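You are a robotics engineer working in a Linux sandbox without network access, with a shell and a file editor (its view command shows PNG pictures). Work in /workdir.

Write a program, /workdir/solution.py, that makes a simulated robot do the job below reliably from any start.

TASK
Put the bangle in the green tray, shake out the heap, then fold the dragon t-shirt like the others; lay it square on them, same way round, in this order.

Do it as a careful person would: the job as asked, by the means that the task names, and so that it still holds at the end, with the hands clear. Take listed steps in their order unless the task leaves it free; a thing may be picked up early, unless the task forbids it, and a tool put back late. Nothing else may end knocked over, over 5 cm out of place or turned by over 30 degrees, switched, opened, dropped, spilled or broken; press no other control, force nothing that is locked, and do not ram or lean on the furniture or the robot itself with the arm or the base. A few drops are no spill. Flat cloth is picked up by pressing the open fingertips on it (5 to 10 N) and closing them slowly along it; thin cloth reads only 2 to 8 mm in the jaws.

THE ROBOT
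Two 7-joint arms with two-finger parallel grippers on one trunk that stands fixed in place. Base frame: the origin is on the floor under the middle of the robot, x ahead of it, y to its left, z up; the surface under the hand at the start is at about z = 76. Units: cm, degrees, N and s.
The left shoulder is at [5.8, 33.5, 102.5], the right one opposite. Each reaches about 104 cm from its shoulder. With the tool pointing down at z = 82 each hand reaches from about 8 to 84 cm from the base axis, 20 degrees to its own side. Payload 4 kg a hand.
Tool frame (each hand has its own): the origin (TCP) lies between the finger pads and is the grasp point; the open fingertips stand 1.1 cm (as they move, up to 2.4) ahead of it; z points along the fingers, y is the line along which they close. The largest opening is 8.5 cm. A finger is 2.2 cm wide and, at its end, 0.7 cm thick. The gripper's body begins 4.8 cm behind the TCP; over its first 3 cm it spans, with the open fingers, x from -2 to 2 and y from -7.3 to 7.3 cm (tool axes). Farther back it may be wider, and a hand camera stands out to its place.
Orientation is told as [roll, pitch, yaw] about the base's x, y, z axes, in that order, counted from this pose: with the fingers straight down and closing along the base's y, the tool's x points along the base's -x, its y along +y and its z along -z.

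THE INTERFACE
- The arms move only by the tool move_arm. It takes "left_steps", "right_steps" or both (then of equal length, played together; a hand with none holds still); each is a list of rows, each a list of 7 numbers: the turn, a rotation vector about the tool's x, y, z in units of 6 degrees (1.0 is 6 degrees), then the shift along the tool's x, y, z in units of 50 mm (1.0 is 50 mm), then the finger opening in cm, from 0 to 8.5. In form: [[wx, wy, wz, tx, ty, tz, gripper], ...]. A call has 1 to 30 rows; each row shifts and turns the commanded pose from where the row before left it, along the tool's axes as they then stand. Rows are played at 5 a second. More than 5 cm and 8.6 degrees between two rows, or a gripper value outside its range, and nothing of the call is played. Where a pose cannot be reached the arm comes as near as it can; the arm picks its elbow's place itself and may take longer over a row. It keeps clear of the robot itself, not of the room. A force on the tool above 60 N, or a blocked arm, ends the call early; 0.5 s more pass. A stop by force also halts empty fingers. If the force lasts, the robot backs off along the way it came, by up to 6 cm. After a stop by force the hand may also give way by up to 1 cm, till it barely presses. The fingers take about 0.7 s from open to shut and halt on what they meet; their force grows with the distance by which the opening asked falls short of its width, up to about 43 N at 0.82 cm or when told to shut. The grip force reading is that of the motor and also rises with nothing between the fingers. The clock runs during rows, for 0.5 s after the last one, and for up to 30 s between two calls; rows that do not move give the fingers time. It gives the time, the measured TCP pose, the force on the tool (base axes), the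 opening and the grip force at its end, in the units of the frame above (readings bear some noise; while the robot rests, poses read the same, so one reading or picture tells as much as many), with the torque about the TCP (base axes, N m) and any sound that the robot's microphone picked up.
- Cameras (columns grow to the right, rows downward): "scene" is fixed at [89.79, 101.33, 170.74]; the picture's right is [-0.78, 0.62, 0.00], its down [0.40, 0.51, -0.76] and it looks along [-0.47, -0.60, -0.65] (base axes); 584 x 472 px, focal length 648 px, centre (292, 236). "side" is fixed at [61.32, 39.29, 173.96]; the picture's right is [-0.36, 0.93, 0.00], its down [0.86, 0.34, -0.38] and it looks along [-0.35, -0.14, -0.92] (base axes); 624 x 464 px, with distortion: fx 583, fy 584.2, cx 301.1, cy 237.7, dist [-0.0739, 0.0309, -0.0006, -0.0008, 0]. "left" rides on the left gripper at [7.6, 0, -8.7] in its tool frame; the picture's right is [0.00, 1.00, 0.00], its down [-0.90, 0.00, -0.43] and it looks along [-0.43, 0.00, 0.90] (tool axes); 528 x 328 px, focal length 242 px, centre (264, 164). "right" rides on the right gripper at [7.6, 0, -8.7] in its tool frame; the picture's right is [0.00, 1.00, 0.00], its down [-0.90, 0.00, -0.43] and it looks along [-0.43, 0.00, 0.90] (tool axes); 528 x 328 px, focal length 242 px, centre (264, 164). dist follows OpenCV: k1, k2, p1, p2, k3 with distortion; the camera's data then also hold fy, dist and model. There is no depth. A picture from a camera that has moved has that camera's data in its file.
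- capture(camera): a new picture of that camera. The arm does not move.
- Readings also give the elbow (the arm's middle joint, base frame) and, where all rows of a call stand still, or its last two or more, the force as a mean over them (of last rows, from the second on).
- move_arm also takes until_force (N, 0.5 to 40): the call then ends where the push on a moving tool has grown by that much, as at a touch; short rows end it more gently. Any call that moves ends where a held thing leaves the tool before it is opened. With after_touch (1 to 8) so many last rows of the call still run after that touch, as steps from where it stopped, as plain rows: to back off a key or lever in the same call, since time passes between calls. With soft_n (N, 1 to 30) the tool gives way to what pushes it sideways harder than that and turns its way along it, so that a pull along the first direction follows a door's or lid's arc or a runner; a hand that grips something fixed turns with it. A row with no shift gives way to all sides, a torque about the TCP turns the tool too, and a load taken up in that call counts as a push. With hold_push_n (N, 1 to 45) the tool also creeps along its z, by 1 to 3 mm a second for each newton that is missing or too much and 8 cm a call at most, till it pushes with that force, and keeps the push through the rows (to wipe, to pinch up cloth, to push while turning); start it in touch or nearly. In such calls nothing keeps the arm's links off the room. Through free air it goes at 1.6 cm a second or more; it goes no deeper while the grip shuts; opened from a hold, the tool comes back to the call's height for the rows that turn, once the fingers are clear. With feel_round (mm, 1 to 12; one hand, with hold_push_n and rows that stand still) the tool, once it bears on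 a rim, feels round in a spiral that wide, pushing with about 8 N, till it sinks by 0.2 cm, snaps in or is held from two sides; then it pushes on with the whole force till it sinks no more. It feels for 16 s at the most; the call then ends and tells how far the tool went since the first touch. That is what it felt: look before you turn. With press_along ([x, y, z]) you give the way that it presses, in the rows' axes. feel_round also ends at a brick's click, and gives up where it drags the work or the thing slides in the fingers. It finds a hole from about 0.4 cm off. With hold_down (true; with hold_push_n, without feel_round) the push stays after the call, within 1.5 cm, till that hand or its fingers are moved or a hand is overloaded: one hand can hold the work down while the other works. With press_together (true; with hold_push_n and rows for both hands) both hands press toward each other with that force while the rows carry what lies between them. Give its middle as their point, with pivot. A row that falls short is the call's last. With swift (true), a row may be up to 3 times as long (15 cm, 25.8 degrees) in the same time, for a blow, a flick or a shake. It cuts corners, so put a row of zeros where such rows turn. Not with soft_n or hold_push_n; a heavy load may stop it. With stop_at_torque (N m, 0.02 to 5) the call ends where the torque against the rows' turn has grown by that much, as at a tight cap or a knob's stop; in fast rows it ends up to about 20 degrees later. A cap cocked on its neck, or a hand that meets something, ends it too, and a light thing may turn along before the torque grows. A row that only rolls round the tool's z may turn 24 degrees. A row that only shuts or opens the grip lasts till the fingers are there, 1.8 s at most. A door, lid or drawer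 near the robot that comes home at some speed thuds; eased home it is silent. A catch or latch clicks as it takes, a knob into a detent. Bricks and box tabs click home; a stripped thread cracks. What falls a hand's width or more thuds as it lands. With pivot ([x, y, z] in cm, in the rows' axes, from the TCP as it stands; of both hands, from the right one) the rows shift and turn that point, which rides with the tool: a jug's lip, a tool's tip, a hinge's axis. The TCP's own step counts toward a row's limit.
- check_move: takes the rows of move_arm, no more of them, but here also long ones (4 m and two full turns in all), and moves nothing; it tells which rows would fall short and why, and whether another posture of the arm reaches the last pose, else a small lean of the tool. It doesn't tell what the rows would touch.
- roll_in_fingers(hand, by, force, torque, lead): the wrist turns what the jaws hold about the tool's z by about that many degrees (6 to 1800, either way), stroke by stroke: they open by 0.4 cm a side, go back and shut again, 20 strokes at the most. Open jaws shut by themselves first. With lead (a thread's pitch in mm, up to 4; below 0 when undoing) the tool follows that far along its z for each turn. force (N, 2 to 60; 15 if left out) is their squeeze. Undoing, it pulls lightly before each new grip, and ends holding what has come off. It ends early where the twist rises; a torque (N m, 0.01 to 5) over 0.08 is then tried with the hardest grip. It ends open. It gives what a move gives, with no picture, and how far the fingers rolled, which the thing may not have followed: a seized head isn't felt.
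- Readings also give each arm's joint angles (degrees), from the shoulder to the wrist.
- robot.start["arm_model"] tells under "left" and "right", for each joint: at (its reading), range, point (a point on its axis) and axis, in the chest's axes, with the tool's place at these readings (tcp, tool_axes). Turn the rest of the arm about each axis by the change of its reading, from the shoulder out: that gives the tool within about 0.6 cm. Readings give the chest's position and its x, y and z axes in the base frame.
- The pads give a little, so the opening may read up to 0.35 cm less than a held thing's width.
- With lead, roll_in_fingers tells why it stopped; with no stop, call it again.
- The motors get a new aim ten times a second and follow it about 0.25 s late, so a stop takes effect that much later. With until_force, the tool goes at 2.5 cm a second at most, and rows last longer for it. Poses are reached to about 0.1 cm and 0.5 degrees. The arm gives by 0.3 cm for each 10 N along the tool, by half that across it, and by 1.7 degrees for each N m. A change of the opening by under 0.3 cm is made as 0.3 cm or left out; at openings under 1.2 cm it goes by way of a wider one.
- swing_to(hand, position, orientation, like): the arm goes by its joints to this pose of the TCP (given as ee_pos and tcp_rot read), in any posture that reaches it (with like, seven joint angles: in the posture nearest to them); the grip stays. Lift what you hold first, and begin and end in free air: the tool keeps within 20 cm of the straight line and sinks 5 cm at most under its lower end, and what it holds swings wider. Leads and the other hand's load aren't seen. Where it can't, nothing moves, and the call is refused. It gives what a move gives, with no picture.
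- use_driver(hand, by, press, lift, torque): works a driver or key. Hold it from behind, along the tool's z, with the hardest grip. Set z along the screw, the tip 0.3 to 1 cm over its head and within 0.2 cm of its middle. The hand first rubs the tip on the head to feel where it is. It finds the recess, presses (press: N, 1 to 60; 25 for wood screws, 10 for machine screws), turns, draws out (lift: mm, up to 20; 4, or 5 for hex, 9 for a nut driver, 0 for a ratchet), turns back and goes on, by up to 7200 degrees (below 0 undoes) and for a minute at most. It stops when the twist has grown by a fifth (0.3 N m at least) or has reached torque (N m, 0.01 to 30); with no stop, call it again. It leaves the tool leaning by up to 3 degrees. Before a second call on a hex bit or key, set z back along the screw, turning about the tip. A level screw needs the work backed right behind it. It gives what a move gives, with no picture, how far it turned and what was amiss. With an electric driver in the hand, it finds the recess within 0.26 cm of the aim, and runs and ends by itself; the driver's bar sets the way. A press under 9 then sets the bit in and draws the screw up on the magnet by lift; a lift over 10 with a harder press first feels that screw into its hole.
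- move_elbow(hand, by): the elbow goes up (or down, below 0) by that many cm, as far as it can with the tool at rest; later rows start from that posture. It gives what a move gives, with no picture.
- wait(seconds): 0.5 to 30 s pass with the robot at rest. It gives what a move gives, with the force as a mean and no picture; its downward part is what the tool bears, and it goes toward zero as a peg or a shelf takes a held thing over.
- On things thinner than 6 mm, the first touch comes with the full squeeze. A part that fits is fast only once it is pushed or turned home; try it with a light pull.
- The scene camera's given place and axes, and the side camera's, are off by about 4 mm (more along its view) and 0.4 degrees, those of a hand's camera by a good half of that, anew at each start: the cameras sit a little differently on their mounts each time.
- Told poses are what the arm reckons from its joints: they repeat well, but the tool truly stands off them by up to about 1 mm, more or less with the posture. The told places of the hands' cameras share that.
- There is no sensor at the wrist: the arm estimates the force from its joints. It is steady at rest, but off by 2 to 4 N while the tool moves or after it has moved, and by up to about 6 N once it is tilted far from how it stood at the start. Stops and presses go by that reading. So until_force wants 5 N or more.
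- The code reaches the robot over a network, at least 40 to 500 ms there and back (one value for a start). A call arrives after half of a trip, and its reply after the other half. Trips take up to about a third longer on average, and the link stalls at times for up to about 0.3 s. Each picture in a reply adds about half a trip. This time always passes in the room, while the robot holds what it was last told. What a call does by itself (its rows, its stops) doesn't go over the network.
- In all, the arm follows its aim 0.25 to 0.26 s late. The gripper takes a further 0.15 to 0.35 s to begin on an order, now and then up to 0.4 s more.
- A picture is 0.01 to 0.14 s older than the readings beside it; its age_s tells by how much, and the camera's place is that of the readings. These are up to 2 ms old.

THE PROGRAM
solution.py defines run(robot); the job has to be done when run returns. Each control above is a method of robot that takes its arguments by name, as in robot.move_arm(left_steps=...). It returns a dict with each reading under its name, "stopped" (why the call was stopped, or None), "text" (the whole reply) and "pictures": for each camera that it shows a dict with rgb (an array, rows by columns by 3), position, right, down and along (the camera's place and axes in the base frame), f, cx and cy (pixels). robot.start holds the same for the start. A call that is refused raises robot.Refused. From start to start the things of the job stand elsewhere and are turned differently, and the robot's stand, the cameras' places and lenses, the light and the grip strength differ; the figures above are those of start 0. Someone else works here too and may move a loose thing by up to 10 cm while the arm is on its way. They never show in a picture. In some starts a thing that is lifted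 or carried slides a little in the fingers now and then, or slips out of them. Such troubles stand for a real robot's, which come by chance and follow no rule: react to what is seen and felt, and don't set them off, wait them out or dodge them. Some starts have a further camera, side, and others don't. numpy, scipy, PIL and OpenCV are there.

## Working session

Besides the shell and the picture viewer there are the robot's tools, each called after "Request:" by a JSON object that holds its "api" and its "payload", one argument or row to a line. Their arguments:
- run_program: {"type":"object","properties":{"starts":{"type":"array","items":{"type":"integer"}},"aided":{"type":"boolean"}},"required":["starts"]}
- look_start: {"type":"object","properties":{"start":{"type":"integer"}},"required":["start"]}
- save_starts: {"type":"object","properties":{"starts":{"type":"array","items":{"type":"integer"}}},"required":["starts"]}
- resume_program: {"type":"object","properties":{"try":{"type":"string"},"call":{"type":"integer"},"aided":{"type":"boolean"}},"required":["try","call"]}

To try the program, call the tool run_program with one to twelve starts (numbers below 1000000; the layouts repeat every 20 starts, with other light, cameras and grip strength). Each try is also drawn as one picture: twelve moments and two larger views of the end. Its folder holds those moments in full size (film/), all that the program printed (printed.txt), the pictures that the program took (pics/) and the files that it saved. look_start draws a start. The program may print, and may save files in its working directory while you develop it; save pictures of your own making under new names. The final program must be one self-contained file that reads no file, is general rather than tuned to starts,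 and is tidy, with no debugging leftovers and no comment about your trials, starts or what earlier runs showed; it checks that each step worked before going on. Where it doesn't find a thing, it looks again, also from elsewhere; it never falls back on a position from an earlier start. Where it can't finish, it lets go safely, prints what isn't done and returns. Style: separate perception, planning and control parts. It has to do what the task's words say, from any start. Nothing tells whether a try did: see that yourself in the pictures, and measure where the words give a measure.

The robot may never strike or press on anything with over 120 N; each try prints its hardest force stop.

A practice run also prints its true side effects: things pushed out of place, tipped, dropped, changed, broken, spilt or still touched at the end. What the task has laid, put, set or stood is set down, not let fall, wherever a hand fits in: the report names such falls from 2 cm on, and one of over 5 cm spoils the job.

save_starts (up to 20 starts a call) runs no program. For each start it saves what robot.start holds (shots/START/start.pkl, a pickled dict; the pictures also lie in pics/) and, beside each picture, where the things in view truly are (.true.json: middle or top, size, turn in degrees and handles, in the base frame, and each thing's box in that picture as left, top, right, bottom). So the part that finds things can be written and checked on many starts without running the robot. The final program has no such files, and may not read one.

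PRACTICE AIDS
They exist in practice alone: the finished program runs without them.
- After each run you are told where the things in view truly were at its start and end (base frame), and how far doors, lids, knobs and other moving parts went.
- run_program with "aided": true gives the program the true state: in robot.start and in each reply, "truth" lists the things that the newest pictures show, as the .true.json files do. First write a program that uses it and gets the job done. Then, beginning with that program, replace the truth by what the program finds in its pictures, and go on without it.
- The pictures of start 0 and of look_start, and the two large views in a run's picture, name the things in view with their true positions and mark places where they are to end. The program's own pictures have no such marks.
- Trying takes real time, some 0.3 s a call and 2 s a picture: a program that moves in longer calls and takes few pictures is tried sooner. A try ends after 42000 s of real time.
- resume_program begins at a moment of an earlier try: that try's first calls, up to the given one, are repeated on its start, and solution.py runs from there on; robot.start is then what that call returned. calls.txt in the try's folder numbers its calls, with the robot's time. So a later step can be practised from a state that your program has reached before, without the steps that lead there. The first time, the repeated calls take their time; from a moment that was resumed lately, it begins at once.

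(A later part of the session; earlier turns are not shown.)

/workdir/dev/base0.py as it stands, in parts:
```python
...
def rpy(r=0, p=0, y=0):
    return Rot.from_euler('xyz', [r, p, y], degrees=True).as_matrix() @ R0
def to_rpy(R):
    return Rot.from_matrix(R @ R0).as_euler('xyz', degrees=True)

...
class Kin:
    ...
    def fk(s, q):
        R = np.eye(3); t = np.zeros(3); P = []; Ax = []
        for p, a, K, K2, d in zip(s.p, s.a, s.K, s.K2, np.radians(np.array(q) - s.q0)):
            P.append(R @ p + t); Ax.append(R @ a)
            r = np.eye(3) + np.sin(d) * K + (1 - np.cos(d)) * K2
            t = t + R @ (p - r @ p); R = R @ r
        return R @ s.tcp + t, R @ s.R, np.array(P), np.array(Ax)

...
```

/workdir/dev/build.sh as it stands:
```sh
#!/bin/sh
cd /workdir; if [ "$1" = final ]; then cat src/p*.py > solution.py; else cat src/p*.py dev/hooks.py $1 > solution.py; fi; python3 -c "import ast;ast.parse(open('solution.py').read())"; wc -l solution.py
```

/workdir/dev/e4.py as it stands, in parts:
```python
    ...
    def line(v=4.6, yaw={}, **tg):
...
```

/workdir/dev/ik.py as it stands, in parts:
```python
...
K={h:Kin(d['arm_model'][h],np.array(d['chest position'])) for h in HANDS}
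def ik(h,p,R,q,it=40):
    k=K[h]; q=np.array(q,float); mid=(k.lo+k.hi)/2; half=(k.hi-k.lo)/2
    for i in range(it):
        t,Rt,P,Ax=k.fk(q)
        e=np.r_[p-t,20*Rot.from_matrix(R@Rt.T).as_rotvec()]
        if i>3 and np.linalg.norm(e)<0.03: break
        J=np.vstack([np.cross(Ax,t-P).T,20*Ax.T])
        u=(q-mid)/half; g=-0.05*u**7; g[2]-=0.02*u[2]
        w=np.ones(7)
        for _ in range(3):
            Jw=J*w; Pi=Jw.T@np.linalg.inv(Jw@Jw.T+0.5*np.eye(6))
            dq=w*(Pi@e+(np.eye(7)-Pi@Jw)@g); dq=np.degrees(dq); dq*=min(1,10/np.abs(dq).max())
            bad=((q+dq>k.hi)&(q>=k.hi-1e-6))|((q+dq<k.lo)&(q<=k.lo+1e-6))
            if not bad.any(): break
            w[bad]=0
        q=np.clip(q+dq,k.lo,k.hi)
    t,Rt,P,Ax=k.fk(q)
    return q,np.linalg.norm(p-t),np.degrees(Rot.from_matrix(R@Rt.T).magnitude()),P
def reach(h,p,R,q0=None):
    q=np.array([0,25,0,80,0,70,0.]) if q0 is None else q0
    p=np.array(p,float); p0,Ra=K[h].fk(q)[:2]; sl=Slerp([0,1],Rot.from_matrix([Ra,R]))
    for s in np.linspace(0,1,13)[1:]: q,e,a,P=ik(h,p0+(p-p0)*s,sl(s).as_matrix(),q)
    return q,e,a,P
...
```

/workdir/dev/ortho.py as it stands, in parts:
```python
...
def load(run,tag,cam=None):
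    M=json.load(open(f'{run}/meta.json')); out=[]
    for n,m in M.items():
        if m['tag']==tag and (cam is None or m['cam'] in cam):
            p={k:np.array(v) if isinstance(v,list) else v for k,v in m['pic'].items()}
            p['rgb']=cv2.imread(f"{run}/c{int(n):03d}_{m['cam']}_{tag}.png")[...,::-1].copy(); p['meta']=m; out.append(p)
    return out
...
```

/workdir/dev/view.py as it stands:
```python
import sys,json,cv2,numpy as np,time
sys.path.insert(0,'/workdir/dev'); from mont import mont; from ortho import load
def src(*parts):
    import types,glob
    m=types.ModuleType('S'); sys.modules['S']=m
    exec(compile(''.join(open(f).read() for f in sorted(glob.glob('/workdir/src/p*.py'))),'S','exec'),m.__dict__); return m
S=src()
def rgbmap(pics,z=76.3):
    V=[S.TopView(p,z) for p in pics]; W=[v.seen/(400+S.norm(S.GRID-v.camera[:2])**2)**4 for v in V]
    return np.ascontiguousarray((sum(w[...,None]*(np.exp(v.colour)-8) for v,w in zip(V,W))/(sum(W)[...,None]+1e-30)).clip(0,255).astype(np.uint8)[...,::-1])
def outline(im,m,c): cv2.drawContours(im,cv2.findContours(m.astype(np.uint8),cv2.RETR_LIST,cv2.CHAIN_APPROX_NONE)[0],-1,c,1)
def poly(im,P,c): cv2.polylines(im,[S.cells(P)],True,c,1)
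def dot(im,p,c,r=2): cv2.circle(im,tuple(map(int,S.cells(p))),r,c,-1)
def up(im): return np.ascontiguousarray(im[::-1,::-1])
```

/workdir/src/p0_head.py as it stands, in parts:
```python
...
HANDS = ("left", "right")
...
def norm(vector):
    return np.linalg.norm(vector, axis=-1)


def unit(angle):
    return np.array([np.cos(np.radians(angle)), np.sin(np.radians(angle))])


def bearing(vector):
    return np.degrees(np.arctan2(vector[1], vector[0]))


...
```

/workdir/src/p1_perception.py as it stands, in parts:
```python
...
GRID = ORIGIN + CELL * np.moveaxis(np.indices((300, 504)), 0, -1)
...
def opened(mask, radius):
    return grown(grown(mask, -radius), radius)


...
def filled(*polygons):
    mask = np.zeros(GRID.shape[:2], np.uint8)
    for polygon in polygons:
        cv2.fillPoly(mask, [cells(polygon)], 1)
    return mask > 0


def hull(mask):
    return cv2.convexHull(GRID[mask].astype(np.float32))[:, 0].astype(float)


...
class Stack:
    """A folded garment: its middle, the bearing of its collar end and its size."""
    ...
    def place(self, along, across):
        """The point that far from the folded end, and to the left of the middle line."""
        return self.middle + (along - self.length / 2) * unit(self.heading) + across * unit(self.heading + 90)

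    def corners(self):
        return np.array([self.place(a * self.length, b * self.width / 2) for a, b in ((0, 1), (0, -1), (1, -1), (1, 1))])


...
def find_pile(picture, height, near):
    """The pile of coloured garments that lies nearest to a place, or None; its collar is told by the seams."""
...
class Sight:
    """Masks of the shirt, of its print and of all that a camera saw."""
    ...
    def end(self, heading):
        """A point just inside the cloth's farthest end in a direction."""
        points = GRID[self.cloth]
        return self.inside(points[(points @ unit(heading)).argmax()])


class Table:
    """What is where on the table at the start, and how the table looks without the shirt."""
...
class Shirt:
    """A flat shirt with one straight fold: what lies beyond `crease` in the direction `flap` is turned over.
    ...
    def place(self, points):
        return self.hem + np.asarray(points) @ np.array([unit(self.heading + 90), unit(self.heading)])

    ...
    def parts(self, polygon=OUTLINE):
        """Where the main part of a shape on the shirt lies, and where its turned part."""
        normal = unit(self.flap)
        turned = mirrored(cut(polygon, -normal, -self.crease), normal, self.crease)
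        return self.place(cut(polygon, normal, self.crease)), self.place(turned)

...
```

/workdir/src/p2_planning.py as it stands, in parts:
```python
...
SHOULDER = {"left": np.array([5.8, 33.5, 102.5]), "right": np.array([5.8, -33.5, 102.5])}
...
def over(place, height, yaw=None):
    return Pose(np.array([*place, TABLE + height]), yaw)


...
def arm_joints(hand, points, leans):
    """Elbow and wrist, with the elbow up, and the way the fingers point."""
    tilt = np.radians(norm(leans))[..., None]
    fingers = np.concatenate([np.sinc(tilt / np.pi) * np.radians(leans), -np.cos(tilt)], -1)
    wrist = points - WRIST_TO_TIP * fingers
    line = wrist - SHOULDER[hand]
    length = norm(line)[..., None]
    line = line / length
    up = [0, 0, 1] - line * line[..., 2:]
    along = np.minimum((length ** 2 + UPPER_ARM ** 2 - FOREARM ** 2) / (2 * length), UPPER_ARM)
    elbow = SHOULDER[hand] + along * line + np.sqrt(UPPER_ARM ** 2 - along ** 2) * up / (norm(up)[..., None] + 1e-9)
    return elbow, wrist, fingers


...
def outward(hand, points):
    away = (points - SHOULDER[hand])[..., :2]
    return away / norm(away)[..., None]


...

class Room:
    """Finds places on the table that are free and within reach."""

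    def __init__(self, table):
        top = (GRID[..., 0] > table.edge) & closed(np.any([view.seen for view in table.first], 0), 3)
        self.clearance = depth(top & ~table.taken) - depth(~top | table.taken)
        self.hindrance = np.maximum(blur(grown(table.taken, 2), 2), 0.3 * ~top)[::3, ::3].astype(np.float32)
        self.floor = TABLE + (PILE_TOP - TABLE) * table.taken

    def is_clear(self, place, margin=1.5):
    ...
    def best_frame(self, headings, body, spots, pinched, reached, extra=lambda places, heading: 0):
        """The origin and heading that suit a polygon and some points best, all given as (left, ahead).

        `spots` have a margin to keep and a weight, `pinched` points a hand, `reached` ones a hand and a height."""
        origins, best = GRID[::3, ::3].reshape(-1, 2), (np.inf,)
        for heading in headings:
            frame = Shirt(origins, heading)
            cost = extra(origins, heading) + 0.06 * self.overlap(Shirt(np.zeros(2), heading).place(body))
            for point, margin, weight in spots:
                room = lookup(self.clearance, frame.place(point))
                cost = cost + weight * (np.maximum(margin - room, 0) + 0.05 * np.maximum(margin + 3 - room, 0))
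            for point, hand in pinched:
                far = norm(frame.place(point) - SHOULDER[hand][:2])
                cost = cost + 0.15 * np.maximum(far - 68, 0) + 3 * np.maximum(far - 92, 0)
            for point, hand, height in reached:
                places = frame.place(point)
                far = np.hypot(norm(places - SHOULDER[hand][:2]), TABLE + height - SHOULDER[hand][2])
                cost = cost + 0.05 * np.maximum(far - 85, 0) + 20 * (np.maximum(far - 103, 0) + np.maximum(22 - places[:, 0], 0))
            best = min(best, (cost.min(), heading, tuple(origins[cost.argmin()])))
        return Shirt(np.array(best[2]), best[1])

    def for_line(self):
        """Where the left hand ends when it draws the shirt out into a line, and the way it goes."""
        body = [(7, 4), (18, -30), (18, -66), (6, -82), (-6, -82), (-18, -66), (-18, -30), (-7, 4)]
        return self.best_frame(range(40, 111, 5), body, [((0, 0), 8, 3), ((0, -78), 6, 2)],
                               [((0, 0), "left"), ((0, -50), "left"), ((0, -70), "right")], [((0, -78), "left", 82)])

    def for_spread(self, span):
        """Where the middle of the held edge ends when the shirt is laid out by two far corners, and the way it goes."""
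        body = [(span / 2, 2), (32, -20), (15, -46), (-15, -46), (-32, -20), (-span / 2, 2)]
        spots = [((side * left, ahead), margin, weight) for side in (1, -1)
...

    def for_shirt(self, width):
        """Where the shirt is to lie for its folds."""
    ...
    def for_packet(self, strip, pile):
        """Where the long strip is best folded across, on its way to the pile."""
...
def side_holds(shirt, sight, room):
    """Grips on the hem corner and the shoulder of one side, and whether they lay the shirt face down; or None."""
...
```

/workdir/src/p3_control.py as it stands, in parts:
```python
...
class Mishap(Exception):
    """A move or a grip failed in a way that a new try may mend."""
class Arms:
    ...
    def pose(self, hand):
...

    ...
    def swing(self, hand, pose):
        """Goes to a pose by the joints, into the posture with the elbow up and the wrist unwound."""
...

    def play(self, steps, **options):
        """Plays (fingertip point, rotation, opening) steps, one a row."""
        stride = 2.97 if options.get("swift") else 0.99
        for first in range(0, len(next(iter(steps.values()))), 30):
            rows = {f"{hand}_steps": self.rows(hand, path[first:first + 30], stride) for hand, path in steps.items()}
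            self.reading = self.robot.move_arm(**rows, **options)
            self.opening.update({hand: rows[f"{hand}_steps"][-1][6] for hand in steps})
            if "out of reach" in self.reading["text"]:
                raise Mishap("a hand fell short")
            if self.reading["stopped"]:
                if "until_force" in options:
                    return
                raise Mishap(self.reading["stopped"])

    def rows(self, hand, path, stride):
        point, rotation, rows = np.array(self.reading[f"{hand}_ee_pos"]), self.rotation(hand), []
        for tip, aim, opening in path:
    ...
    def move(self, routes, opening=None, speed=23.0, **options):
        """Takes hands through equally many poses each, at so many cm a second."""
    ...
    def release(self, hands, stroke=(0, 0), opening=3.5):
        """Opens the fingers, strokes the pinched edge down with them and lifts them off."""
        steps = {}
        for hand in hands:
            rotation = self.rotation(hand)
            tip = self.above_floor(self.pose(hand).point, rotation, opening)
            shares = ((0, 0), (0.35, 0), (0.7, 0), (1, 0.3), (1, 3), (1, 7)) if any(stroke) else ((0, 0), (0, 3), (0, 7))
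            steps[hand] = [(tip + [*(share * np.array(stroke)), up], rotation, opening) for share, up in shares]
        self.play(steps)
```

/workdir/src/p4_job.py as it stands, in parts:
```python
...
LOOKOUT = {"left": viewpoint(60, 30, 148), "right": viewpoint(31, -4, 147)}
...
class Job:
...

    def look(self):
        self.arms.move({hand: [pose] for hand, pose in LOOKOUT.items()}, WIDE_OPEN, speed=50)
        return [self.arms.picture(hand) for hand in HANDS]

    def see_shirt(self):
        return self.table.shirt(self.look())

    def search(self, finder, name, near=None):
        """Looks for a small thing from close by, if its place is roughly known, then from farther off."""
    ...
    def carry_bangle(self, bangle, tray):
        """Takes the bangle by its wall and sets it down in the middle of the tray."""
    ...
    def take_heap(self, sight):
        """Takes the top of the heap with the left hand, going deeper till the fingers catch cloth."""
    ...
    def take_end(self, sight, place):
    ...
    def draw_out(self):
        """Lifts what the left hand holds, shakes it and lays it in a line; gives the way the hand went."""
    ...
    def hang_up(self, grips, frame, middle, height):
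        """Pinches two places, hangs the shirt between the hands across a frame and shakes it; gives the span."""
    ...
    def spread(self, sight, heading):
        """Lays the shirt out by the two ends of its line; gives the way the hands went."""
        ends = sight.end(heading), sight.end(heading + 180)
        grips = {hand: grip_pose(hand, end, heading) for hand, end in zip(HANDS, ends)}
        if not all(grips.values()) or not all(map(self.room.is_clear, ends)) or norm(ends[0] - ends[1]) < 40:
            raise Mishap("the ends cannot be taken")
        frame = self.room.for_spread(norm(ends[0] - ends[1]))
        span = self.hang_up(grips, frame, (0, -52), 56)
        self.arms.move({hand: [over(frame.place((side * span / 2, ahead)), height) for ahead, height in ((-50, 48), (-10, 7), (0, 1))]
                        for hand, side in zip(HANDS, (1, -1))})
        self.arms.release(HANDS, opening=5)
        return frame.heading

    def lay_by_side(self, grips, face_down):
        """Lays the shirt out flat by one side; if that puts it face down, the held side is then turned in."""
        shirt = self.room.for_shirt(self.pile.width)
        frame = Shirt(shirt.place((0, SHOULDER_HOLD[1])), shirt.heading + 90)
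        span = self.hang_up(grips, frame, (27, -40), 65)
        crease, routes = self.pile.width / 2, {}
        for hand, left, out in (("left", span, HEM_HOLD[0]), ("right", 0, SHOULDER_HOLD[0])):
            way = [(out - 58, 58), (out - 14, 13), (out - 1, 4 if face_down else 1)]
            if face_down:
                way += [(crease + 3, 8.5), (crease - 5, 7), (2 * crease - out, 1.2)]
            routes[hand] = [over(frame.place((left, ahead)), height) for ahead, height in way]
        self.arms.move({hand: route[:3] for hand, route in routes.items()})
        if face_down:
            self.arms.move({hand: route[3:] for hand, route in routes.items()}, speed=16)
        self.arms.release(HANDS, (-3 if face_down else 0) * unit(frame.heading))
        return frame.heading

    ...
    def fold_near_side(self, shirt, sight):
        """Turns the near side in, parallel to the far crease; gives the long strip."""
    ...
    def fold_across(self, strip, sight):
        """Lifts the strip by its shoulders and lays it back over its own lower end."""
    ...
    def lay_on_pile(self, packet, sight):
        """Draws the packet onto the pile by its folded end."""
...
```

View /workdir/tmp/m.png

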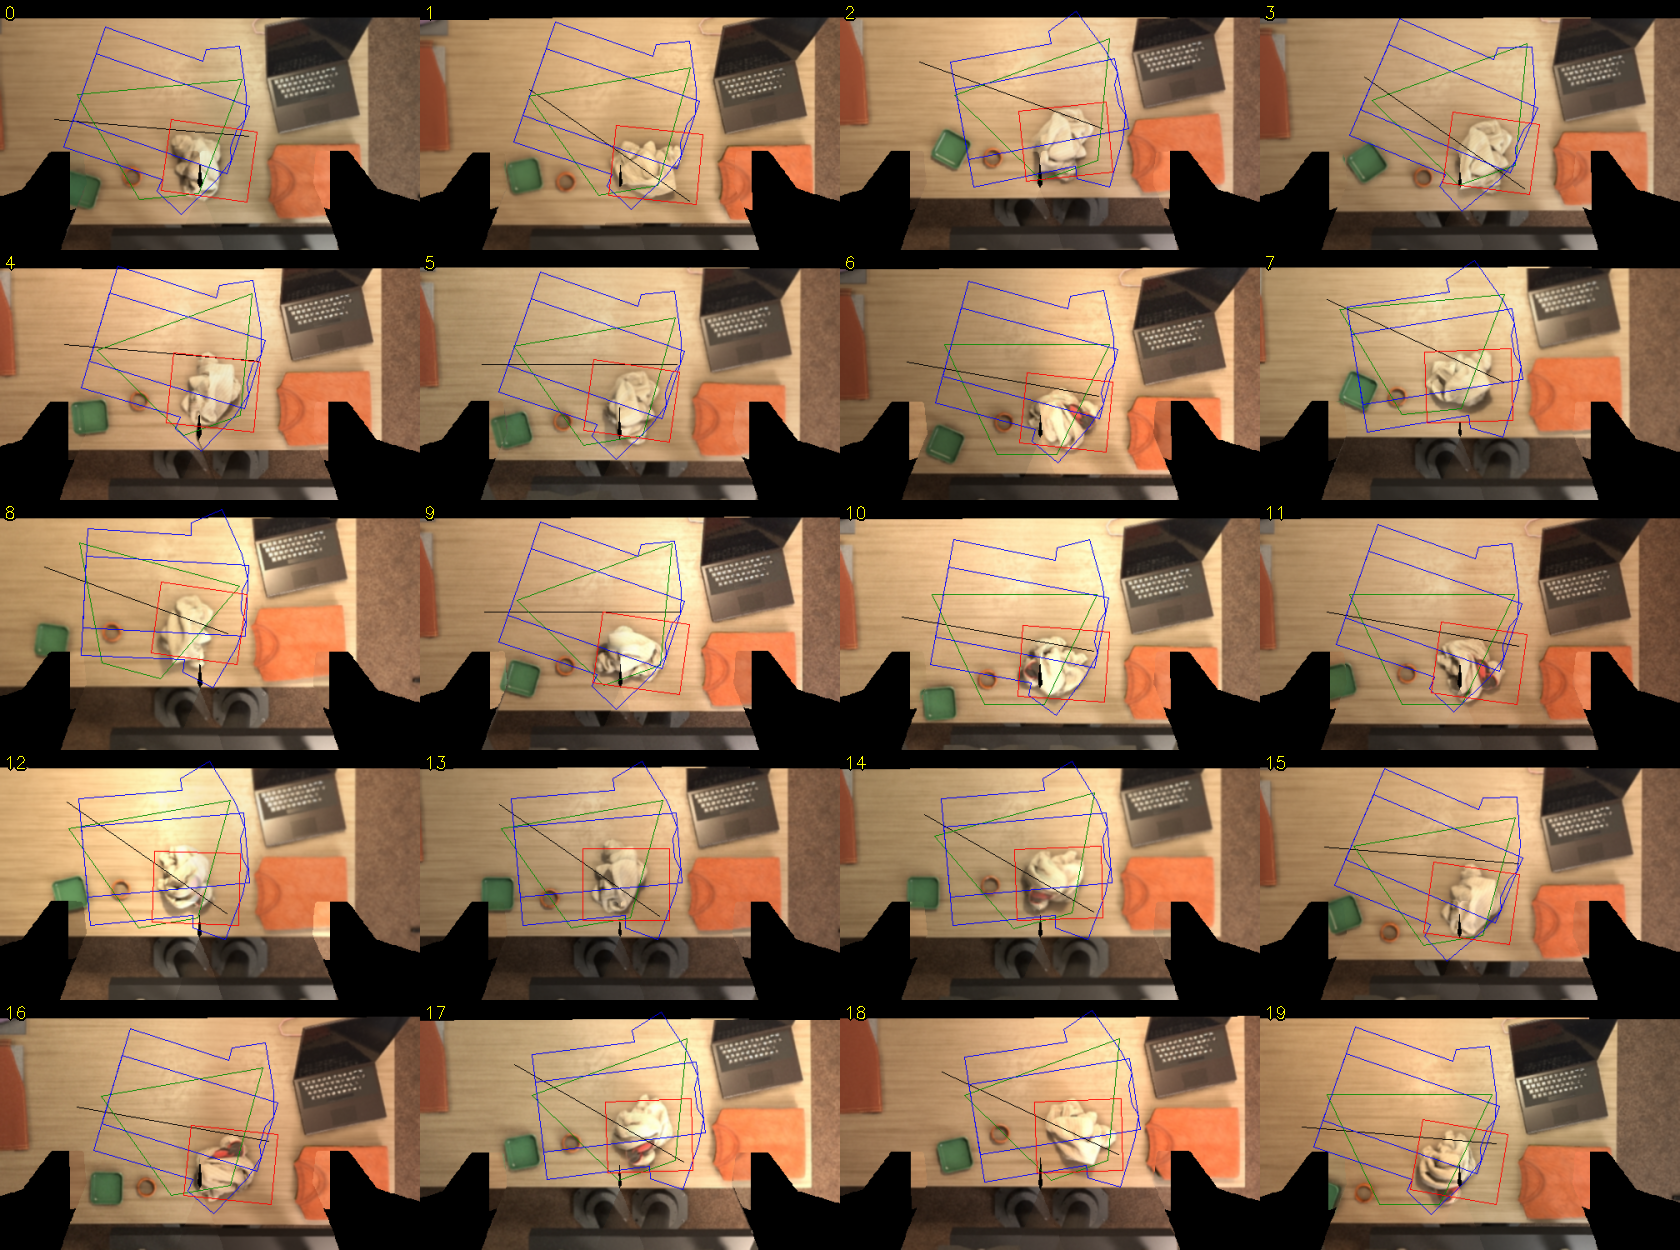

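```bash
cd /workdir && nproc && cat > dev/mock.py <<'EOF'
"""kinematic dry run: no cloth, catches code errors, unreachable rows and arms that come near each other"""
import sys,os; os.environ['OMP_NUM_THREADS']='1'; sys.path.insert(0,'/workdir/dev')
from ik import ik,K,to_rpy,rpy,Rot,pickle,json,np,HANDS,reach
from view import S,load
def tag():
    f=sys._getframe(2); names=[]
    while f:
        if type(f.f_locals.get('self')).__name__ in ('Job','Arms') and f.f_code.co_name not in ('play','move','fold_shirt'): names.append(f.f_code.co_name)
        f=f.f_back
    return '.'.join(names[::-1])
class Mock:
    class Refused(Exception): pass
    def __init__(s,n):
        s.start=pickle.load(open(f'/workdir/shots/{n}/start.pkl','rb')); s.out=[]
        s.q={h:np.array(s.start[h+'_joint angles']) for h in HANDS}; s.g={h:8.5 for h in HANDS}; s.t=0
    def read(s):
        r=dict(stopped=None,text='',time_s=s.t,pictures={})
        for h in HANDS:
            p,R,P,_=K[h].fk(s.q[h]); r.update({h+'_ee_pos':p.round(2).tolist(),h+'_tcp_rot':to_rpy(R).round(1).tolist(),h+'_force':[0,0,0],h+'_finger_gap':max(s.g[h],.5),h+'_joint angles':s.q[h].round(1).tolist(),h+'_grip_force':0,h+'_elbow':P[3].tolist()})
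        return r
    def pts(s,h):
        p,R,P,_=K[h].fk(s.q[h]); c=[P[0],P[1],P[3],P[5],p-6*R[:,2]]
        return np.vstack([np.linspace(a,b,9) for a,b in zip(c,c[1:])])
    def swing_to(s,hand,position,orientation,like):
        s.q[hand],e,a,_=reach(hand,position,rpy(*orientation),np.array(like,float)); s.t+=8; return s.read()
    def move_arm(s,left_steps=None,right_steps=None,swift=False,**kw):
        rows={h:r for h,r in zip(HANDS,(left_steps,right_steps)) if r}; n=len(next(iter(rows.values()))); assert n<=30
        st={h:list(K[h].fk(s.q[h])[:2]) for h in rows}; worst=(0,); gap=99
        for k in range(n):
            for h in rows:
                r=np.array(rows[h][k]); m=3 if swift else 1; p,R=st[h]
                assert np.linalg.norm(r[:3])*6<=8.6*m and np.linalg.norm(r[3:6])<=m and 0<=r[6]<=8.5,r
                p=p+R@r[3:6]*5; R=R@Rot.from_rotvec(r[:3]*6,degrees=True).as_matrix(); s.g[h]=r[6]; st[h]=[p,R]
                s.q[h],e,a,_=ik(h,p,R,s.q[h],15)
                if e>.5 or a>2: worst=max(worst,(round(e+a/4,1),h,k,n,p.round().tolist(),s.q[h].round().tolist()))
            gap=min(gap,S.norm(s.pts('left')[:,None]-s.pts('right')).min())
        s.t+=n*.2+.7
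        if worst[0]: s.out.append(f'  SHORT {tag()} {worst}')
        if gap<14: s.out.append(f'  NEAR {tag()} {gap:.1f}')
        return s.read()
    def wait(s,seconds): s.t+=seconds; return s.read()
    def capture(s,camera): s.t+=.3; return dict(pictures={camera:s.start['pictures'][camera]},stopped=None,text='')
def world(n):
    r=f'/workdir/runs/00{5+n//10}_start{n}'; P=load(r,'ref'); T=S.Table(P)
    tr={t['name']:t for p in P for t in p['meta']['truth']}
    T.taken&=S.norm(S.GRID-tr['bangle']['centre'][:2])>7; t=tr['bangle tray']; tray=S.Stack(np.array(t['top'][:2]),t['yaw'],15,15).corners()
    T.taken=S.opened(T.taken,1)|S.filled(tray); T.first[0].seen|=S.GRID[...,0]<100
    return T,S.find_pile(load(r,'pile')[0],79.6,S.GRID[T.heap].mean(0)),np.array(tr['bangle']['centre'][:2]),tray
def sight(*polys):
    m=S.filled(*[p for p in polys if len(p)]); return S.Sight(m,m&False,m|True)
def main(n):
    m=Mock(n); job=S.Job(m); T,pile,b,tray=world(n); A=job.arms
    exec(open('/workdir/dev/mock_steps.py').read(),dict(globals(),**locals()))
    return f'{n} t={m.t:.0f}\n'+''.join(o+'\n' for o in m.out)
def safe(n):
    try: return main(n)
    except Exception: import traceback; return f'{n} '+traceback.format_exc()[-500:]
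if __name__=='__main__':
    from multiprocessing import Pool
    print(*Pool(os.cpu_count()).map(safe,[int(a) for a in sys.argv[1:]] or range(20)),sep='')
EOF
cat > dev/mock_steps.py <<'EOF'
for h in HANDS: A.swing(h,S.LOOKOUT[h])
job.search(lambda p:1,'x'); job.search(lambda p:1,'x',b); S.follow_tray=lambda p,c:c; job.carry_bangle(b,tray); job.search(lambda p:1,'x'); job.look()
job.table,job.room,job.pile=T,S.Room(T),pile; A.floor=job.room.floor; job.measure_pile=lambda *a:None; R=job.room
job.take_heap(sight(S.hull(T.heap))); hd=job.draw_out(); job.look()
g=sight(R.for_line().place([(3,1),(15,-45),(3,-76),(-3,-76),(-15,-45),(-3,1)]))
job.take_end(g,g.end(hd+180)); job.draw_out(); job.look(); job.spread(g,hd); job.look()
f=R.for_spread(66); d=S.bearing(np.array([33+24,50.])); sh=S.Shirt(np.zeros(2),f.heading-90-(90-d),d-90); sh.crease=np.array([-24,2])@S.unit(sh.flap)
for side in (1,-1):
    sh=S.Shirt(np.zeros(2),f.heading-90-side*(90-d),(d-90) if side>0 else 180-(d+90)); sh.crease=np.array([-24*side,2])@S.unit(sh.flap); sh.hem=f.place((35,0))-sh.place((-24*side,2))
    g=sight(*sh.parts()); hold=S.side_holds(sh,g,R)
    if hold: break
if not hold:
    m.out.append('  no side hold'); sh=R.for_shirt(28.4); hold=S.side_holds(sh,sight(*sh.parts()),R)
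job.lay_by_side(hold[0],True); job.look()
sh=R.for_shirt(pile.width); sh.crease=pile.width/2; st=S.Stack(sh.place((0,32.5)),sh.heading,65,pile.width)
job.see_shirt=lambda:(job.look(),sight(st.corners()))[1]
strip,g=job.fold_near_side(sh,sight(*sh.parts())); st=R.for_packet(strip,pile)
job.lay_on_pile(*job.fold_across(strip,g))
EOF
time python3 dev/mock.py 0 7 18
```

```text
2
0 t=175
  SHORT lay_on_pile.look (np.float64(8.2), 'right', 4, 12, [42.0, -33.0, 105.0], [136.0, -56.0, 36.0, 145.0, 82.0, 117.0, -106.0])
  NEAR lay_on_pile.look 9.7
7 t=182
  NEAR fold_across.see_stack.look 13.4
  SHORT lay_on_pile.pinch (np.float64(3.5), 'right', 7, 8, [70.0, -9.0, 82.0], [175.0, -82.0, 88.0, 52.0, 85.0, 92.0, -49.0])
  SHORT lay_on_pile.pinch (np.float64(1.1), 'right', 1, 3, [70.0, -9.0, 79.0], [175.0, -85.0, 88.0, 55.0, 87.0, 89.0, -53.0])
  SHORT lay_on_pile.carry (np.float64(1.9), 'right', 1, 18, [69.0, -10.0, 83.0], [175.0, -78.0, 94.0, 53.0, 78.0, 91.0, -47.0])
  SHORT lay_on_pile.look (np.float64(4.4), 'right', 5, 12, [48.0, -30.0, 108.0], [141.0, -61.0, 47.0, 145.0, 103.0, 117.0, -102.0])
  NEAR lay_on_pile.look 9.3
18 t=184
  SHORT fold_near_side.release (np.float64(1.2), 'right', 5, 6, [80.0, -14.0, 87.0], [15.0, 77.0, 38.0, 2.0, -38.0, 94.0, 85.0])
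  NEAR fold_across.see_stack.look 12.6
  SHORT lay_on_pile.carry (np.float64(3.2), 'right', 19, 20, [66.0, -65.0, 83.0], [129.0, -86.0, 75.0, 52.0, -81.0, -102.0, 175.0])
  SHORT lay_on_pile.look (np.float64(7.0), 'right', 5, 13, [49.0, -42.0, 105.0], [128.0, -67.0, 57.0, 145.0, -65.0, -117.0, 89.0])
  NEAR lay_on_pile.look 8.5

real	0m11.095s
user	0m15.731s
sys	0m0.935s
```

```bash
cd /workdir && grep -o 'q\[[^]]*\]' runs/004_start0/log.txt | paste - - | awk 'NR%3==0' | head -30; echo; cut -c1-250 runs/005_start0/log.txt | head -30
```

```text
q[-13, 32, -1, 122, 1, 26, 12]	q[8, 30, 34, 21, -24, 115, 6]
q[-43, 32, -2, 112, 2, 37, 40]	q[8, 30, 34, 21, -24, 115, 6]
q[-43, 22, -2, 105, 1, 53, 40]	q[8, 30, 34, 21, -24, 115, 6]
q[-11, 60, -1, 54, 1, 66, 10]	q[8, 30, 34, 21, -24, 115, 6]
q[-11, 60, -1, 54, 1, 67, 10]	q[8, 30, 34, 21, -24, 115, 6]
q[-12, 60, -1, 54, 1, 66, 11]	q[8, 30, 34, 21, -24, 115, 6]
q[-11, 60, -1, 54, 1, 67, 10]	q[8, 30, 34, 21, -24, 115, 6]
q[-22, 26, 7, 44, -4, 102, 2]	q[55, 48, 17, 69, -14, 65, 9]
q[-26, 28, -4, 44, -2, 104, 52]	q[48, 24, 12, 29, -20, 11, 12]
q[20, 46, -10, 64, 8, 70, 60]	q[32, 34, 20, 52, -11, 96, 7]
q[14, 27, 9, 44, -4, 102, 3]	q[30, 32, 20, 40, -12, 102, 6]
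q[27, 20, 3, 29, -3, 21, 2]	q[7, 23, 22, 54, -11, 102, 40]
q[5, 24, 13, 39, -7, 101, 4]	q[32, 66, -3, 21, -1, 91, 68]
q[1, 12, 14, 27, -8, 86, 2]	q[19, 11, 14, 31, -6, 82, 2]
q[-3, 74, 8, 29, -10, 47, 3]	q[9, 74, 12, 28, -15, 47, 5]
q[16, 28, 6, 18, -4, 111, 1]	q[2, 22, 14, 45, -7, 100, 4]

wall 1798719844.9379804
[   14] t=7.5 swing l: [54.9, 33.0, 134.9] F[0.5, -0.8, -0.6] g8.51 q[-6, 16, -11, 35, 5, 104, -2] r: [45.3, 8.1, 106.2] F[-0.6, -0.9, -0.1] g8.51 q[48, 37, 5, 51, -3, 92, 136] 
[   30] t=16.1 swing l: [54.9, 33.0, 134.9] F[0.5, -1.7, -0.8] g8.51 q[-6, 16, -11, 35, 5, 104, -2] r: [54.9, -13.0, 134.9] F[-1.4, -0.3, 0.2] g8.51 q[33, 27, 19, 16, -1, 114, -19] 
   cap 1 left ref ([[52.7, 19.8, 76.2], [47.8, 15.6, 76.1], [35.2, 17.0, 77.1], [44.2, 17.5, 76.1]], [40.4, 5.3, 78.3], 0.13)
   cap 2 right ref ([[52.7, 19.8, 76.2], [47.8, 15.6, 76.1], [35.2, 17.0, 77.1], [44.2, 17.5, 76.1]], [40.4, 5.3, 78.3], 0.13)
['bangle', 'bangle tray', 'dragon t-shirt', 'green tray']
[   39] t=19.8  l: [54.9, 33.0, 134.9] F[0.8, -2.1, -1.6] g8.51 q[-6, 16, -11, 35, 5, 104, -2] r: [37.9, -37.9, 123.8] F[0.6, -0.9, -0.4] g8.51 q[26, -18, 24, 90, 8, 82, -1] 
   cap 3 right pile ([[52.7, 19.8, 76.2], [47.8, 15.6, 76.1], [35.2, 17.0, 77.1], [44.2, 17.5, 76.1]], [40.4, 5.3, 78.3], 0.13)
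rows 6 {'left': [42, 46, 96], 'right': [42, -12, 96]}
[   46] t=22.8  l: [42.1, 45.8, 96.0] F[-0.7, 0.5, -0.5] g8.51 q[-16, 16, 4, 105, -1, 59, -69] r: [42.0, -12.1, 96.1] F[0.3, -0.7, 0.5] g8.51 q[37, 19, 10, 100, -4, 61, 64] 
rows 5 {'left': [38, 46, 115], 'right': [38, -12, 115]}
[   50] t=25.2  l: [38.0, 46.1, 115.0] F[0.2, -0.9, -0.4] g8.51 q[-17, 4, 6, 83, 0, 93, -67] r: [38.1, -12.0, 115.0] F[-0.9, -1.3, 0.0] g8.51 q[39, 9, 8, 77, -1, 93, 58] 
rows 4 {'left': [38, 46, 130], 'right': [38, -12, 130]}
[   53] t=26.7  l: [38.0, 45.9, 130.0] F[-0.2, 0.2, -0.3] g8.51 q[-16, -2, 6, 62, 0, 104, -68] r: [38.1, -12.0, 130.0] F[-0.9, -0.6, -0.5] g8.51 q[39, 4, 6, 56, 0, 105, 57] 
rows 3 {'left': [38, 46, 140], 'right': [38, -12, 140]}
[   56] t=28.1  l: [37.9, 46.0, 140.1] F[-0.7, -0.6, -2.9] g8.51 q[-15, -5, 6, 50, 1, 104, -68] r: [37.9, -12.0, 140.0] F[-0.4, -0.2, 0.5] g8.51 q[38, 0, 6, 46, -1, 104, 57] 
rows 16 {'left': [[60, 46, 108], [90, 46, 102]], 'right': [[60, -12, 108], [90, -6, 102]]}
[   63] t=32.7  l: [89.9, 46.1, 101.9] F[0.2, -0.6, -1.1] g8.51 q[-8, 57, 4, 30, -4, 57, -80] r: [90.2, -6.0, 102.3] F[0.6, -1.9, 0.4] g8.51 q[20, 60, 12, 28, -13, 51, 76] 
rows 7 {'left': [98, 46, 128], 'right': [98, -12, 128]}
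[   68] t=34.9  l: [98.0, 45.9, 128.1] F[0.8, 1.1, -1.1] g8.51 q[-7, 50, 4, 28, -6, 27, -79] r: [97.9, -12.0, 128.0] F[-2.1, -2.8, -0.4] g8.51 q[15, 51, 8, 30, -12, 20, 83] 
rows 7 {'left': [70, 46, 140], 'right': [70, -12, 140]}
[   72] t=37.8  l: [70.2, 46.0, 139.9] F[0.4, -0.6, -1.2] g8.51 q[-10, 24, 6, 27, -4, 80, -77] r: [70.0, -12.0, 140.1] F[-0.3, -1.9, 0.1] g8.51 q[23, 24, 13, 30, -9, 74, 75] 
shake [0, 0, 6]
[   78] t=41.8  l: [70.1, 45.9, 140.1] F[0.0, 0.1, -0.5] g8.51 q[-10, 24, 4, 27, -3, 80, -78] r: [70.0, -11.9, 140.0] F[-1.0, -1.7, -0.3] g8.51 q[22, 24, 11, 30, -8, 74, 74] 
shake [8, 0, 0]
[   85] t=45.3  l: [70.1, 45.9, 140.0] F[-0.9, -1.2, -0.5] g8.51 q[-10, 25, 4, 27, -3, 80, -78] r: [70.0, -11.9, 140.1] F[-0.8, -0.2, 1.0] g8.51 q[23, 24, 14, 30, -10, 74, 75] 
shake [12, 0, 0]
[   95] t=50.3  l: [70.1, 46.0, 140.0] F[-0.7, -0.7, -0.2] g8.51 q[-10, 24, 5, 27, -4, 80, -77] r: [70.0, -11.9, 140.1] F[-0.3, 0.1, -0.2] g8.51 q[23, 24, 14, 30, -10, 74, 75] 
flick 12
[  100] t=52.7  l: [70.1, 46.0, 140.1] F[1.2, -0.6, -0.8] g8.51 q[-10, 24, 6, 27, -4, 80, -77] r: [69.9, -11.9, 140.1] F[-0.2, 0.3, 0.7] g8.51 q[23, 24, 12, 30, -8, 74, 74] 
```

```bash
cd /workdir && python3 - <<'EOF'
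p='src/p4_job.py'; s=open(p).read()
s=s.replace('''    def look(self):
        self.arms.move(''','''    def look(self):
        left, right = (self.arms.pose(hand).point for hand in HANDS)
        if left[1] - right[1] < 20:
            self.arms.move({"left": [over((max(left[0], 36), max(left[1] + 15, 15)), 22)],
                            "right": [over((right[0], min(right[1], -5)), 30)]}, speed=50)
        self.arms.move(''')
open(p,'w').write(s)
EOF
sed -i 's/g\[2\]-=0.02\*u\[2\]/g[2]-=0.15*u[2]/' dev/ik.py; time python3 dev/mock.py | sed 's/np.float64//; s/\.0,/,/g' | cut -c1-150
```

```text
0 t=177
  NEAR lay_on_pile.pinch 13.0
1 t=184
  SHORT spread.hang_up.stretch ((4.3), 'left', 12, 30, [21, 36, 131.0], [24, -82, -22, 145, 72, 40, -175.0])
2 t=184
  SHORT lay_by_side ((1.5), 'left', 0, 30, [23, 34, 137.0], [87, -42, -38, 145, -94, -115, -19.0])
  SHORT fold_near_side ((16.2), 'left', 14, 15, [59, 38, 81.0], [133, -98, 69, 104, -84, -117, 175.0])
  SHORT fold_near_side.release ((2.1), 'left', 3, 6, [54, 43, 83.0], [132, -85, 78, 98, -94, -107, 175.0])
  SHORT fold_across.pinch ((25.4), 'left', 10, 11, [61, -21, 82.0], [175, -83, 98, 100, -48, -77, 51.0])
  SHORT fold_across.pinch ((22.0), 'left', 2, 3, [63, -15, 81.0], [175, -93, 88, 98, -47, -90, 47.0])
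  SHORT fold_across.pinch ((35.2), 'left', 4, 5, [61, -22, 78.0], [175, -85, 98, 93, -64, -84, 19.0])
  SHORT fold_across.carry ((30.2), 'left', 7, 30, [61, -20, 81.0], [175, -87, 98, 101, -51, -83, 41.0])
  SHORT fold_across.carry ((4.1), 'left', 1, 11, [46, -11, 106.0], [175, -38, 98, 93, -120, -54, 84.0])
  SHORT lay_on_pile.pinch ((16.6), 'left', 8, 9, [47, -17, 82.0], [175, -74, 89, 99, -83, -64, 149.0])
  SHORT lay_on_pile.pinch ((9.6), 'left', 2, 3, [47, -17, 79.0], [175, -78, 99, 108, -70, -54, 130.0])
  SHORT lay_on_pile.pinch ((7.9), 'left', 3, 5, [47, -17, 79.0], [175, -82, 99, 108, -66, -54, 123.0])
  SHORT lay_on_pile.carry ((52.1), 'left', 21, 22, [40, -58, 83.0], [175, -91, 96, 94, -58, -41, 130.0])
  SHORT lay_on_pile.look ((2.4), 'right', 7, 8, [28, -4, 136.0], [175, -10, 81, 54, 42, 117, -69.0])
3 t=184
  SHORT spread.hang_up.stretch ((6.3), 'left', 4, 23, [23, 31, 134.0], [62, -23, 36, 69, 1, 117, -138.0])
  SHORT spread.hang_up ((3.7), 'left', 11, 12, [20, 34, 131.0], [19, -87, -16, 145, 62, 28, -175.0])
  SHORT spread ((1.6), 'left', 0, 29, [19, 34, 129.0], [24, -86, -21, 145, 59, 37, -175.0])
  SHORT fold_near_side.release ((1.1), 'left', 5, 6, [80, 42, 87.0], [-7, 77, 13, 2, -13, 98, -59.0])
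  NEAR lay_on_pile.release 13.6
4 t=178
  SHORT lay_on_pile.look ((2.4), 'right', 6, 7, [28, -4, 136.0], [175, -10, 81, 54, 42, 117, -69.0])
5 t=177
  NEAR lay_on_pile.pinch 12.9
6 t=178
7 t=182
  SHORT fold_across.pinch ((9.0), 'left', 10, 11, [62, -12, 82.0], [175, -79, 97, 92, -71, -64, 68.0])
  SHORT fold_across.pinch ((9.5), 'left', 2, 3, [62, -12, 80.0], [175, -91, 87, 93, -60, -75, 64.0])
  SHORT fold_across.pinch ((10.4), 'left', 4, 5, [61, -12, 78.0], [175, -85, 97, 93, -65, -67, 50.0])
  SHORT fold_across.carry ((8.4), 'left', 3, 30, [61, -11, 82.0], [175, -80, 97, 94, -68, -65, 66.0])
  SHORT lay_on_pile.pinch ((7.7), 'left', 7, 8, [46, -9, 82.0], [175, -73, 91, 102, -91, -69, 162.0])
  SHORT lay_on_pile.pinch ((4.0), 'left', 1, 3, [46, -9, 80.0], [175, -81, 91, 107, -81, -69, 153.0])
  SHORT lay_on_pile.pinch ((2.4), 'left', 4, 5, [46, -8, 79.0], [175, -84, 91, 108, -77, -69, 150.0])
  SHORT lay_on_pile.carry ((44.6), 'left', 18, 19, [43, -49, 83.0], [175, -95, 85, 94, -59, -54, 144.0])
8 t=181
  no side hold
9 t=177
  SHORT take_end ((2.2), 'left', 4, 8, [62, 5, 110.0], [23, 59, -49, 2, 41, 117, 36.0])
  NEAR lay_on_pile.release 13.7
10 t=178
11 t=179
  SHORT fold_across.release ((1.0), 'right', 5, 6, [60, 18, 87.0], [44, 77, 11, 2, -11, 97, -51.0])
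12 t=179
13 t=179
14 t=180
  SHORT fold_near_side.release ((1.0), 'right', 5, 6, [80, -4, 87.0], [21, 78, 11, 2, -11, 88, 74.0])
15 t=177
  SHORT take_end ((1.3), 'left', 3, 7, [64, 7, 112.0], [22, 57, -46, 2, 40, 117, 20.0])
  SHORT fold_near_side.release ((1.0), 'left', 5, 6, [80, 48, 87.0], [-12, 77, 12, 2, -12, 96, -55.0])
  NEAR lay_on_pile.pinch 12.1
16 t=179
17 t=183
  SHORT fold_near_side.pinch ((3.4), 'left', 6, 8, [42, 37, 91.0], [134, -83, 55, 121, -112, -117, 175.0])
  SHORT fold_near_side.pinch ((1.2), 'left', 2, 3, [41, 37, 78.0], [134, -99, 68, 130, -92, -117, 175.0])
  SHORT fold_near_side ((17.4), 'left', 12, 15, [61, 39, 83.0], [130, -90, 77, 100, -91, -107, 175.0])
  SHORT fold_near_side.release ((4.2), 'left', 5, 6, [60, 43, 90.0], [132, -78, 76, 92, -92, -105, 175.0])
  SHORT fold_across.pinch ((23.0), 'left', 10, 11, [60, -21, 82.0], [175, -86, 89, 98, -54, -79, 58.0])
  SHORT fold_across.pinch ((19.6), 'left', 2, 3, [61, -17, 81.0], [175, -81, 99, 96, -60, -71, 42.0])
  SHORT fold_across.pinch ((27.0), 'left', 4, 5, [60, -21, 78.0], [175, -91, 89, 93, -57, -82, 29.0])
  SHORT fold_across.carry ((25.9), 'left', 6, 30, [60, -20, 81.0], [175, -83, 99, 99, -56, -74, 45.0])
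  SHORT fold_across.carry ((3.2), 'left', 0, 10, [46, -12, 106.0], [175, -49, 84, 92, -108, -67, 81.0])
  SHORT lay_on_pile.pinch ((19.9), 'left', 8, 9, [46, -17, 82.0], [175, -70, 90, 97, -88, -64, 154.0])
  SHORT lay_on_pile.pinch ((8.8), 'left', 2, 3, [46, -16, 80.0], [175, -75, 99, 109, -72, -54, 132.0])
  SHORT lay_on_pile.pinch ((7.3), 'left', 3, 5, [46, -16, 79.0], [175, -82, 99, 111, -65, -54, 125.0])
  SHORT lay_on_pile.carry ((47.2), 'left', 21, 22, [42, -58, 83.0], [175, -98, 90, 92, -60, -39, 150.0])
  SHORT lay_on_pile.look ((2.4), 'right', 8, 9, [28, -4, 136.0], [175, -10, 81, 54, 43, 117, -70.0])
18 t=186
  SHORT fold_near_side.release ((1.2), 'right', 5, 6, [80, -14, 87.0], [14, 77, 15, 2, -15, 93, 85.0])
  NEAR lay_on_pile.look 11.7
19 t=176
  SHORT fold_across.release ((1.1), 'right', 5, 6, [61, 25, 87.0], [47, 78, 12, 2, -12, 86, -56.0])

real	1m4.239s
user	1m55.508s
sys	0m3.177s
```

```bash
cd /workdir && python3 - <<'EOF'
p='src/p2_planning.py'; s=open(p).read()
s=s.replace('''    up = [0, 0, 1] - line * line[..., 2:]
''','''    up = np.insert(-0.4 * outward(hand, points), 2, 1, axis=-1)
    up = up - line * (line * up).sum(-1, keepdims=True)
''')
s=s.replace('''class Room:
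''','''def hanging_room(frame, lefts, wanted):
    """How far back in a frame the hands can be held up without coming over their shoulders."""
    def cramped(ahead):
        return any(norm(frame.place((left, ahead)) - SHOULDER[hand][:2]) < 25 for hand, left in zip(HANDS, lefts))

    return next((ahead + 1 for ahead in range(0, wanted, -1) if cramped(ahead)), wanted)


class Room:
''')
s=s.replace('''                cost = cost + 0.05 * np.maximum(far - 85, 0) + 20 * (np.maximum(far - 103, 0) + np.maximum(22 - places[:, 0], 0))''',
'''                cost = cost + 0.05 * np.maximum(far - 85, 0) + 20 * np.maximum(far - 103, 0) + np.maximum(24 - places[:, 0], 0)''')
open(p,'w').write(s)
p='src/p3_control.py'; s=open(p).read()
s=s.replace('''            if "out of reach" in self.reading["text"]:
                raise Mishap("a hand fell short")
''','')
s=s.replace('''                raise Mishap(self.reading["stopped"])
''','''                raise Mishap(self.reading["stopped"])
        if any(norm(self.pose(hand).point - path[-1][0]) > 2.5 for hand, path in steps.items()):
            raise Mishap("a hand fell short")
''')
s=s.replace("(1, 3), (1, 7)) if any(stroke) else ((0, 0), (0, 3), (0, 7))","(1, 2.5), (1, 6)) if any(stroke) else ((0, 0), (0, 2.5), (0, 6))")
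open(p,'w').write(s)
p='src/p4_job.py'; s=open(p).read()
s=s.replace('''        span = self.hang_up(grips, frame, (0, -52), 56)
        self.arms.move({hand: [over(frame.place((side * span / 2, ahead)), height) for ahead, height in ((-50, 48), (-10, 7), (0, 1))]''',
'''        back = hanging_room(frame, (36, -36), -52)
        span = self.hang_up(grips, frame, (0, back), 56)
        self.arms.move({hand: [over(frame.place((side * span / 2, ahead)), height) for ahead, height in ((back + 2, 48), (-10, 7), (0, 1))]''')
s=s.replace('''        span = self.hang_up(grips, frame, (27, -40), 65)''','''        back = hanging_room(frame, (55, 0), -40)
        span = self.hang_up(grips, frame, (27, back), 65)''')
s=s.replace("way = [(out - 58, 58),","way = [(max(out - 58, back + 2), 58),")
open(p,'w').write(s)
EOF
python3 dev/mock.py | sed 's/np.float64//; s/\.0,/,/g' | cut -c1-150 | grep -v 'release ((1\.' | tr '\n' ' ' | sed 's/  \(SHORT\|NEAR\)/\n \1/g'
```

```text
0 t=177 
 NEAR lay_on_pile.pinch 11.9 1 t=179 2 t=179 
 NEAR lay_on_pile.release 12.7 
 SHORT lay_on_pile.look ((2.4), 'right', 7, 8, [28, -4, 136.0], [175, -10, 81, 54, 42, 117, -69.0]) 3 t=177 
 NEAR lay_on_pile.release 13.8 4 t=177 
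 SHORT lay_on_pile.look ((2.4), 'right', 6, 7, [28, -4, 136.0], [175, -10, 81, 54, 42, 117, -69.0]) 5 t=177 
 NEAR lay_on_pile.pinch 12.9 6 t=178 7 t=179 8 t=181   no side hold 9 t=177 
 SHORT take_end ((2.2), 'left', 4, 8, [62, 5, 110.0], [23, 59, -49, 2, 41, 117, 36.0]) 
 NEAR lay_on_pile.release 13.9 10 t=179 11 t=179 12 t=179 13 t=179 14 t=180 15 t=177 
 SHORT take_end ((1.3), 'left', 3, 7, [64, 7, 112.0], [22, 57, -46, 2, 40, 117, 20.0]) 
 NEAR lay_on_pile.pinch 11.9 16 t=179 17 t=180 
 NEAR lay_on_pile.release 12.9 
 SHORT lay_on_pile.look ((2.4), 'right', 7, 8, [28, -4, 136.0], [175, -10, 81, 54, 42, 117, -69.0]) 18 t=180 
 NEAR lay_on_pile.look 11.9 19 t=176 
 NEAR lay_on_pile.pinch 13.5  
```

```bash
cd /workdir && dev/build.sh
```

```text
1157 solution.py
```

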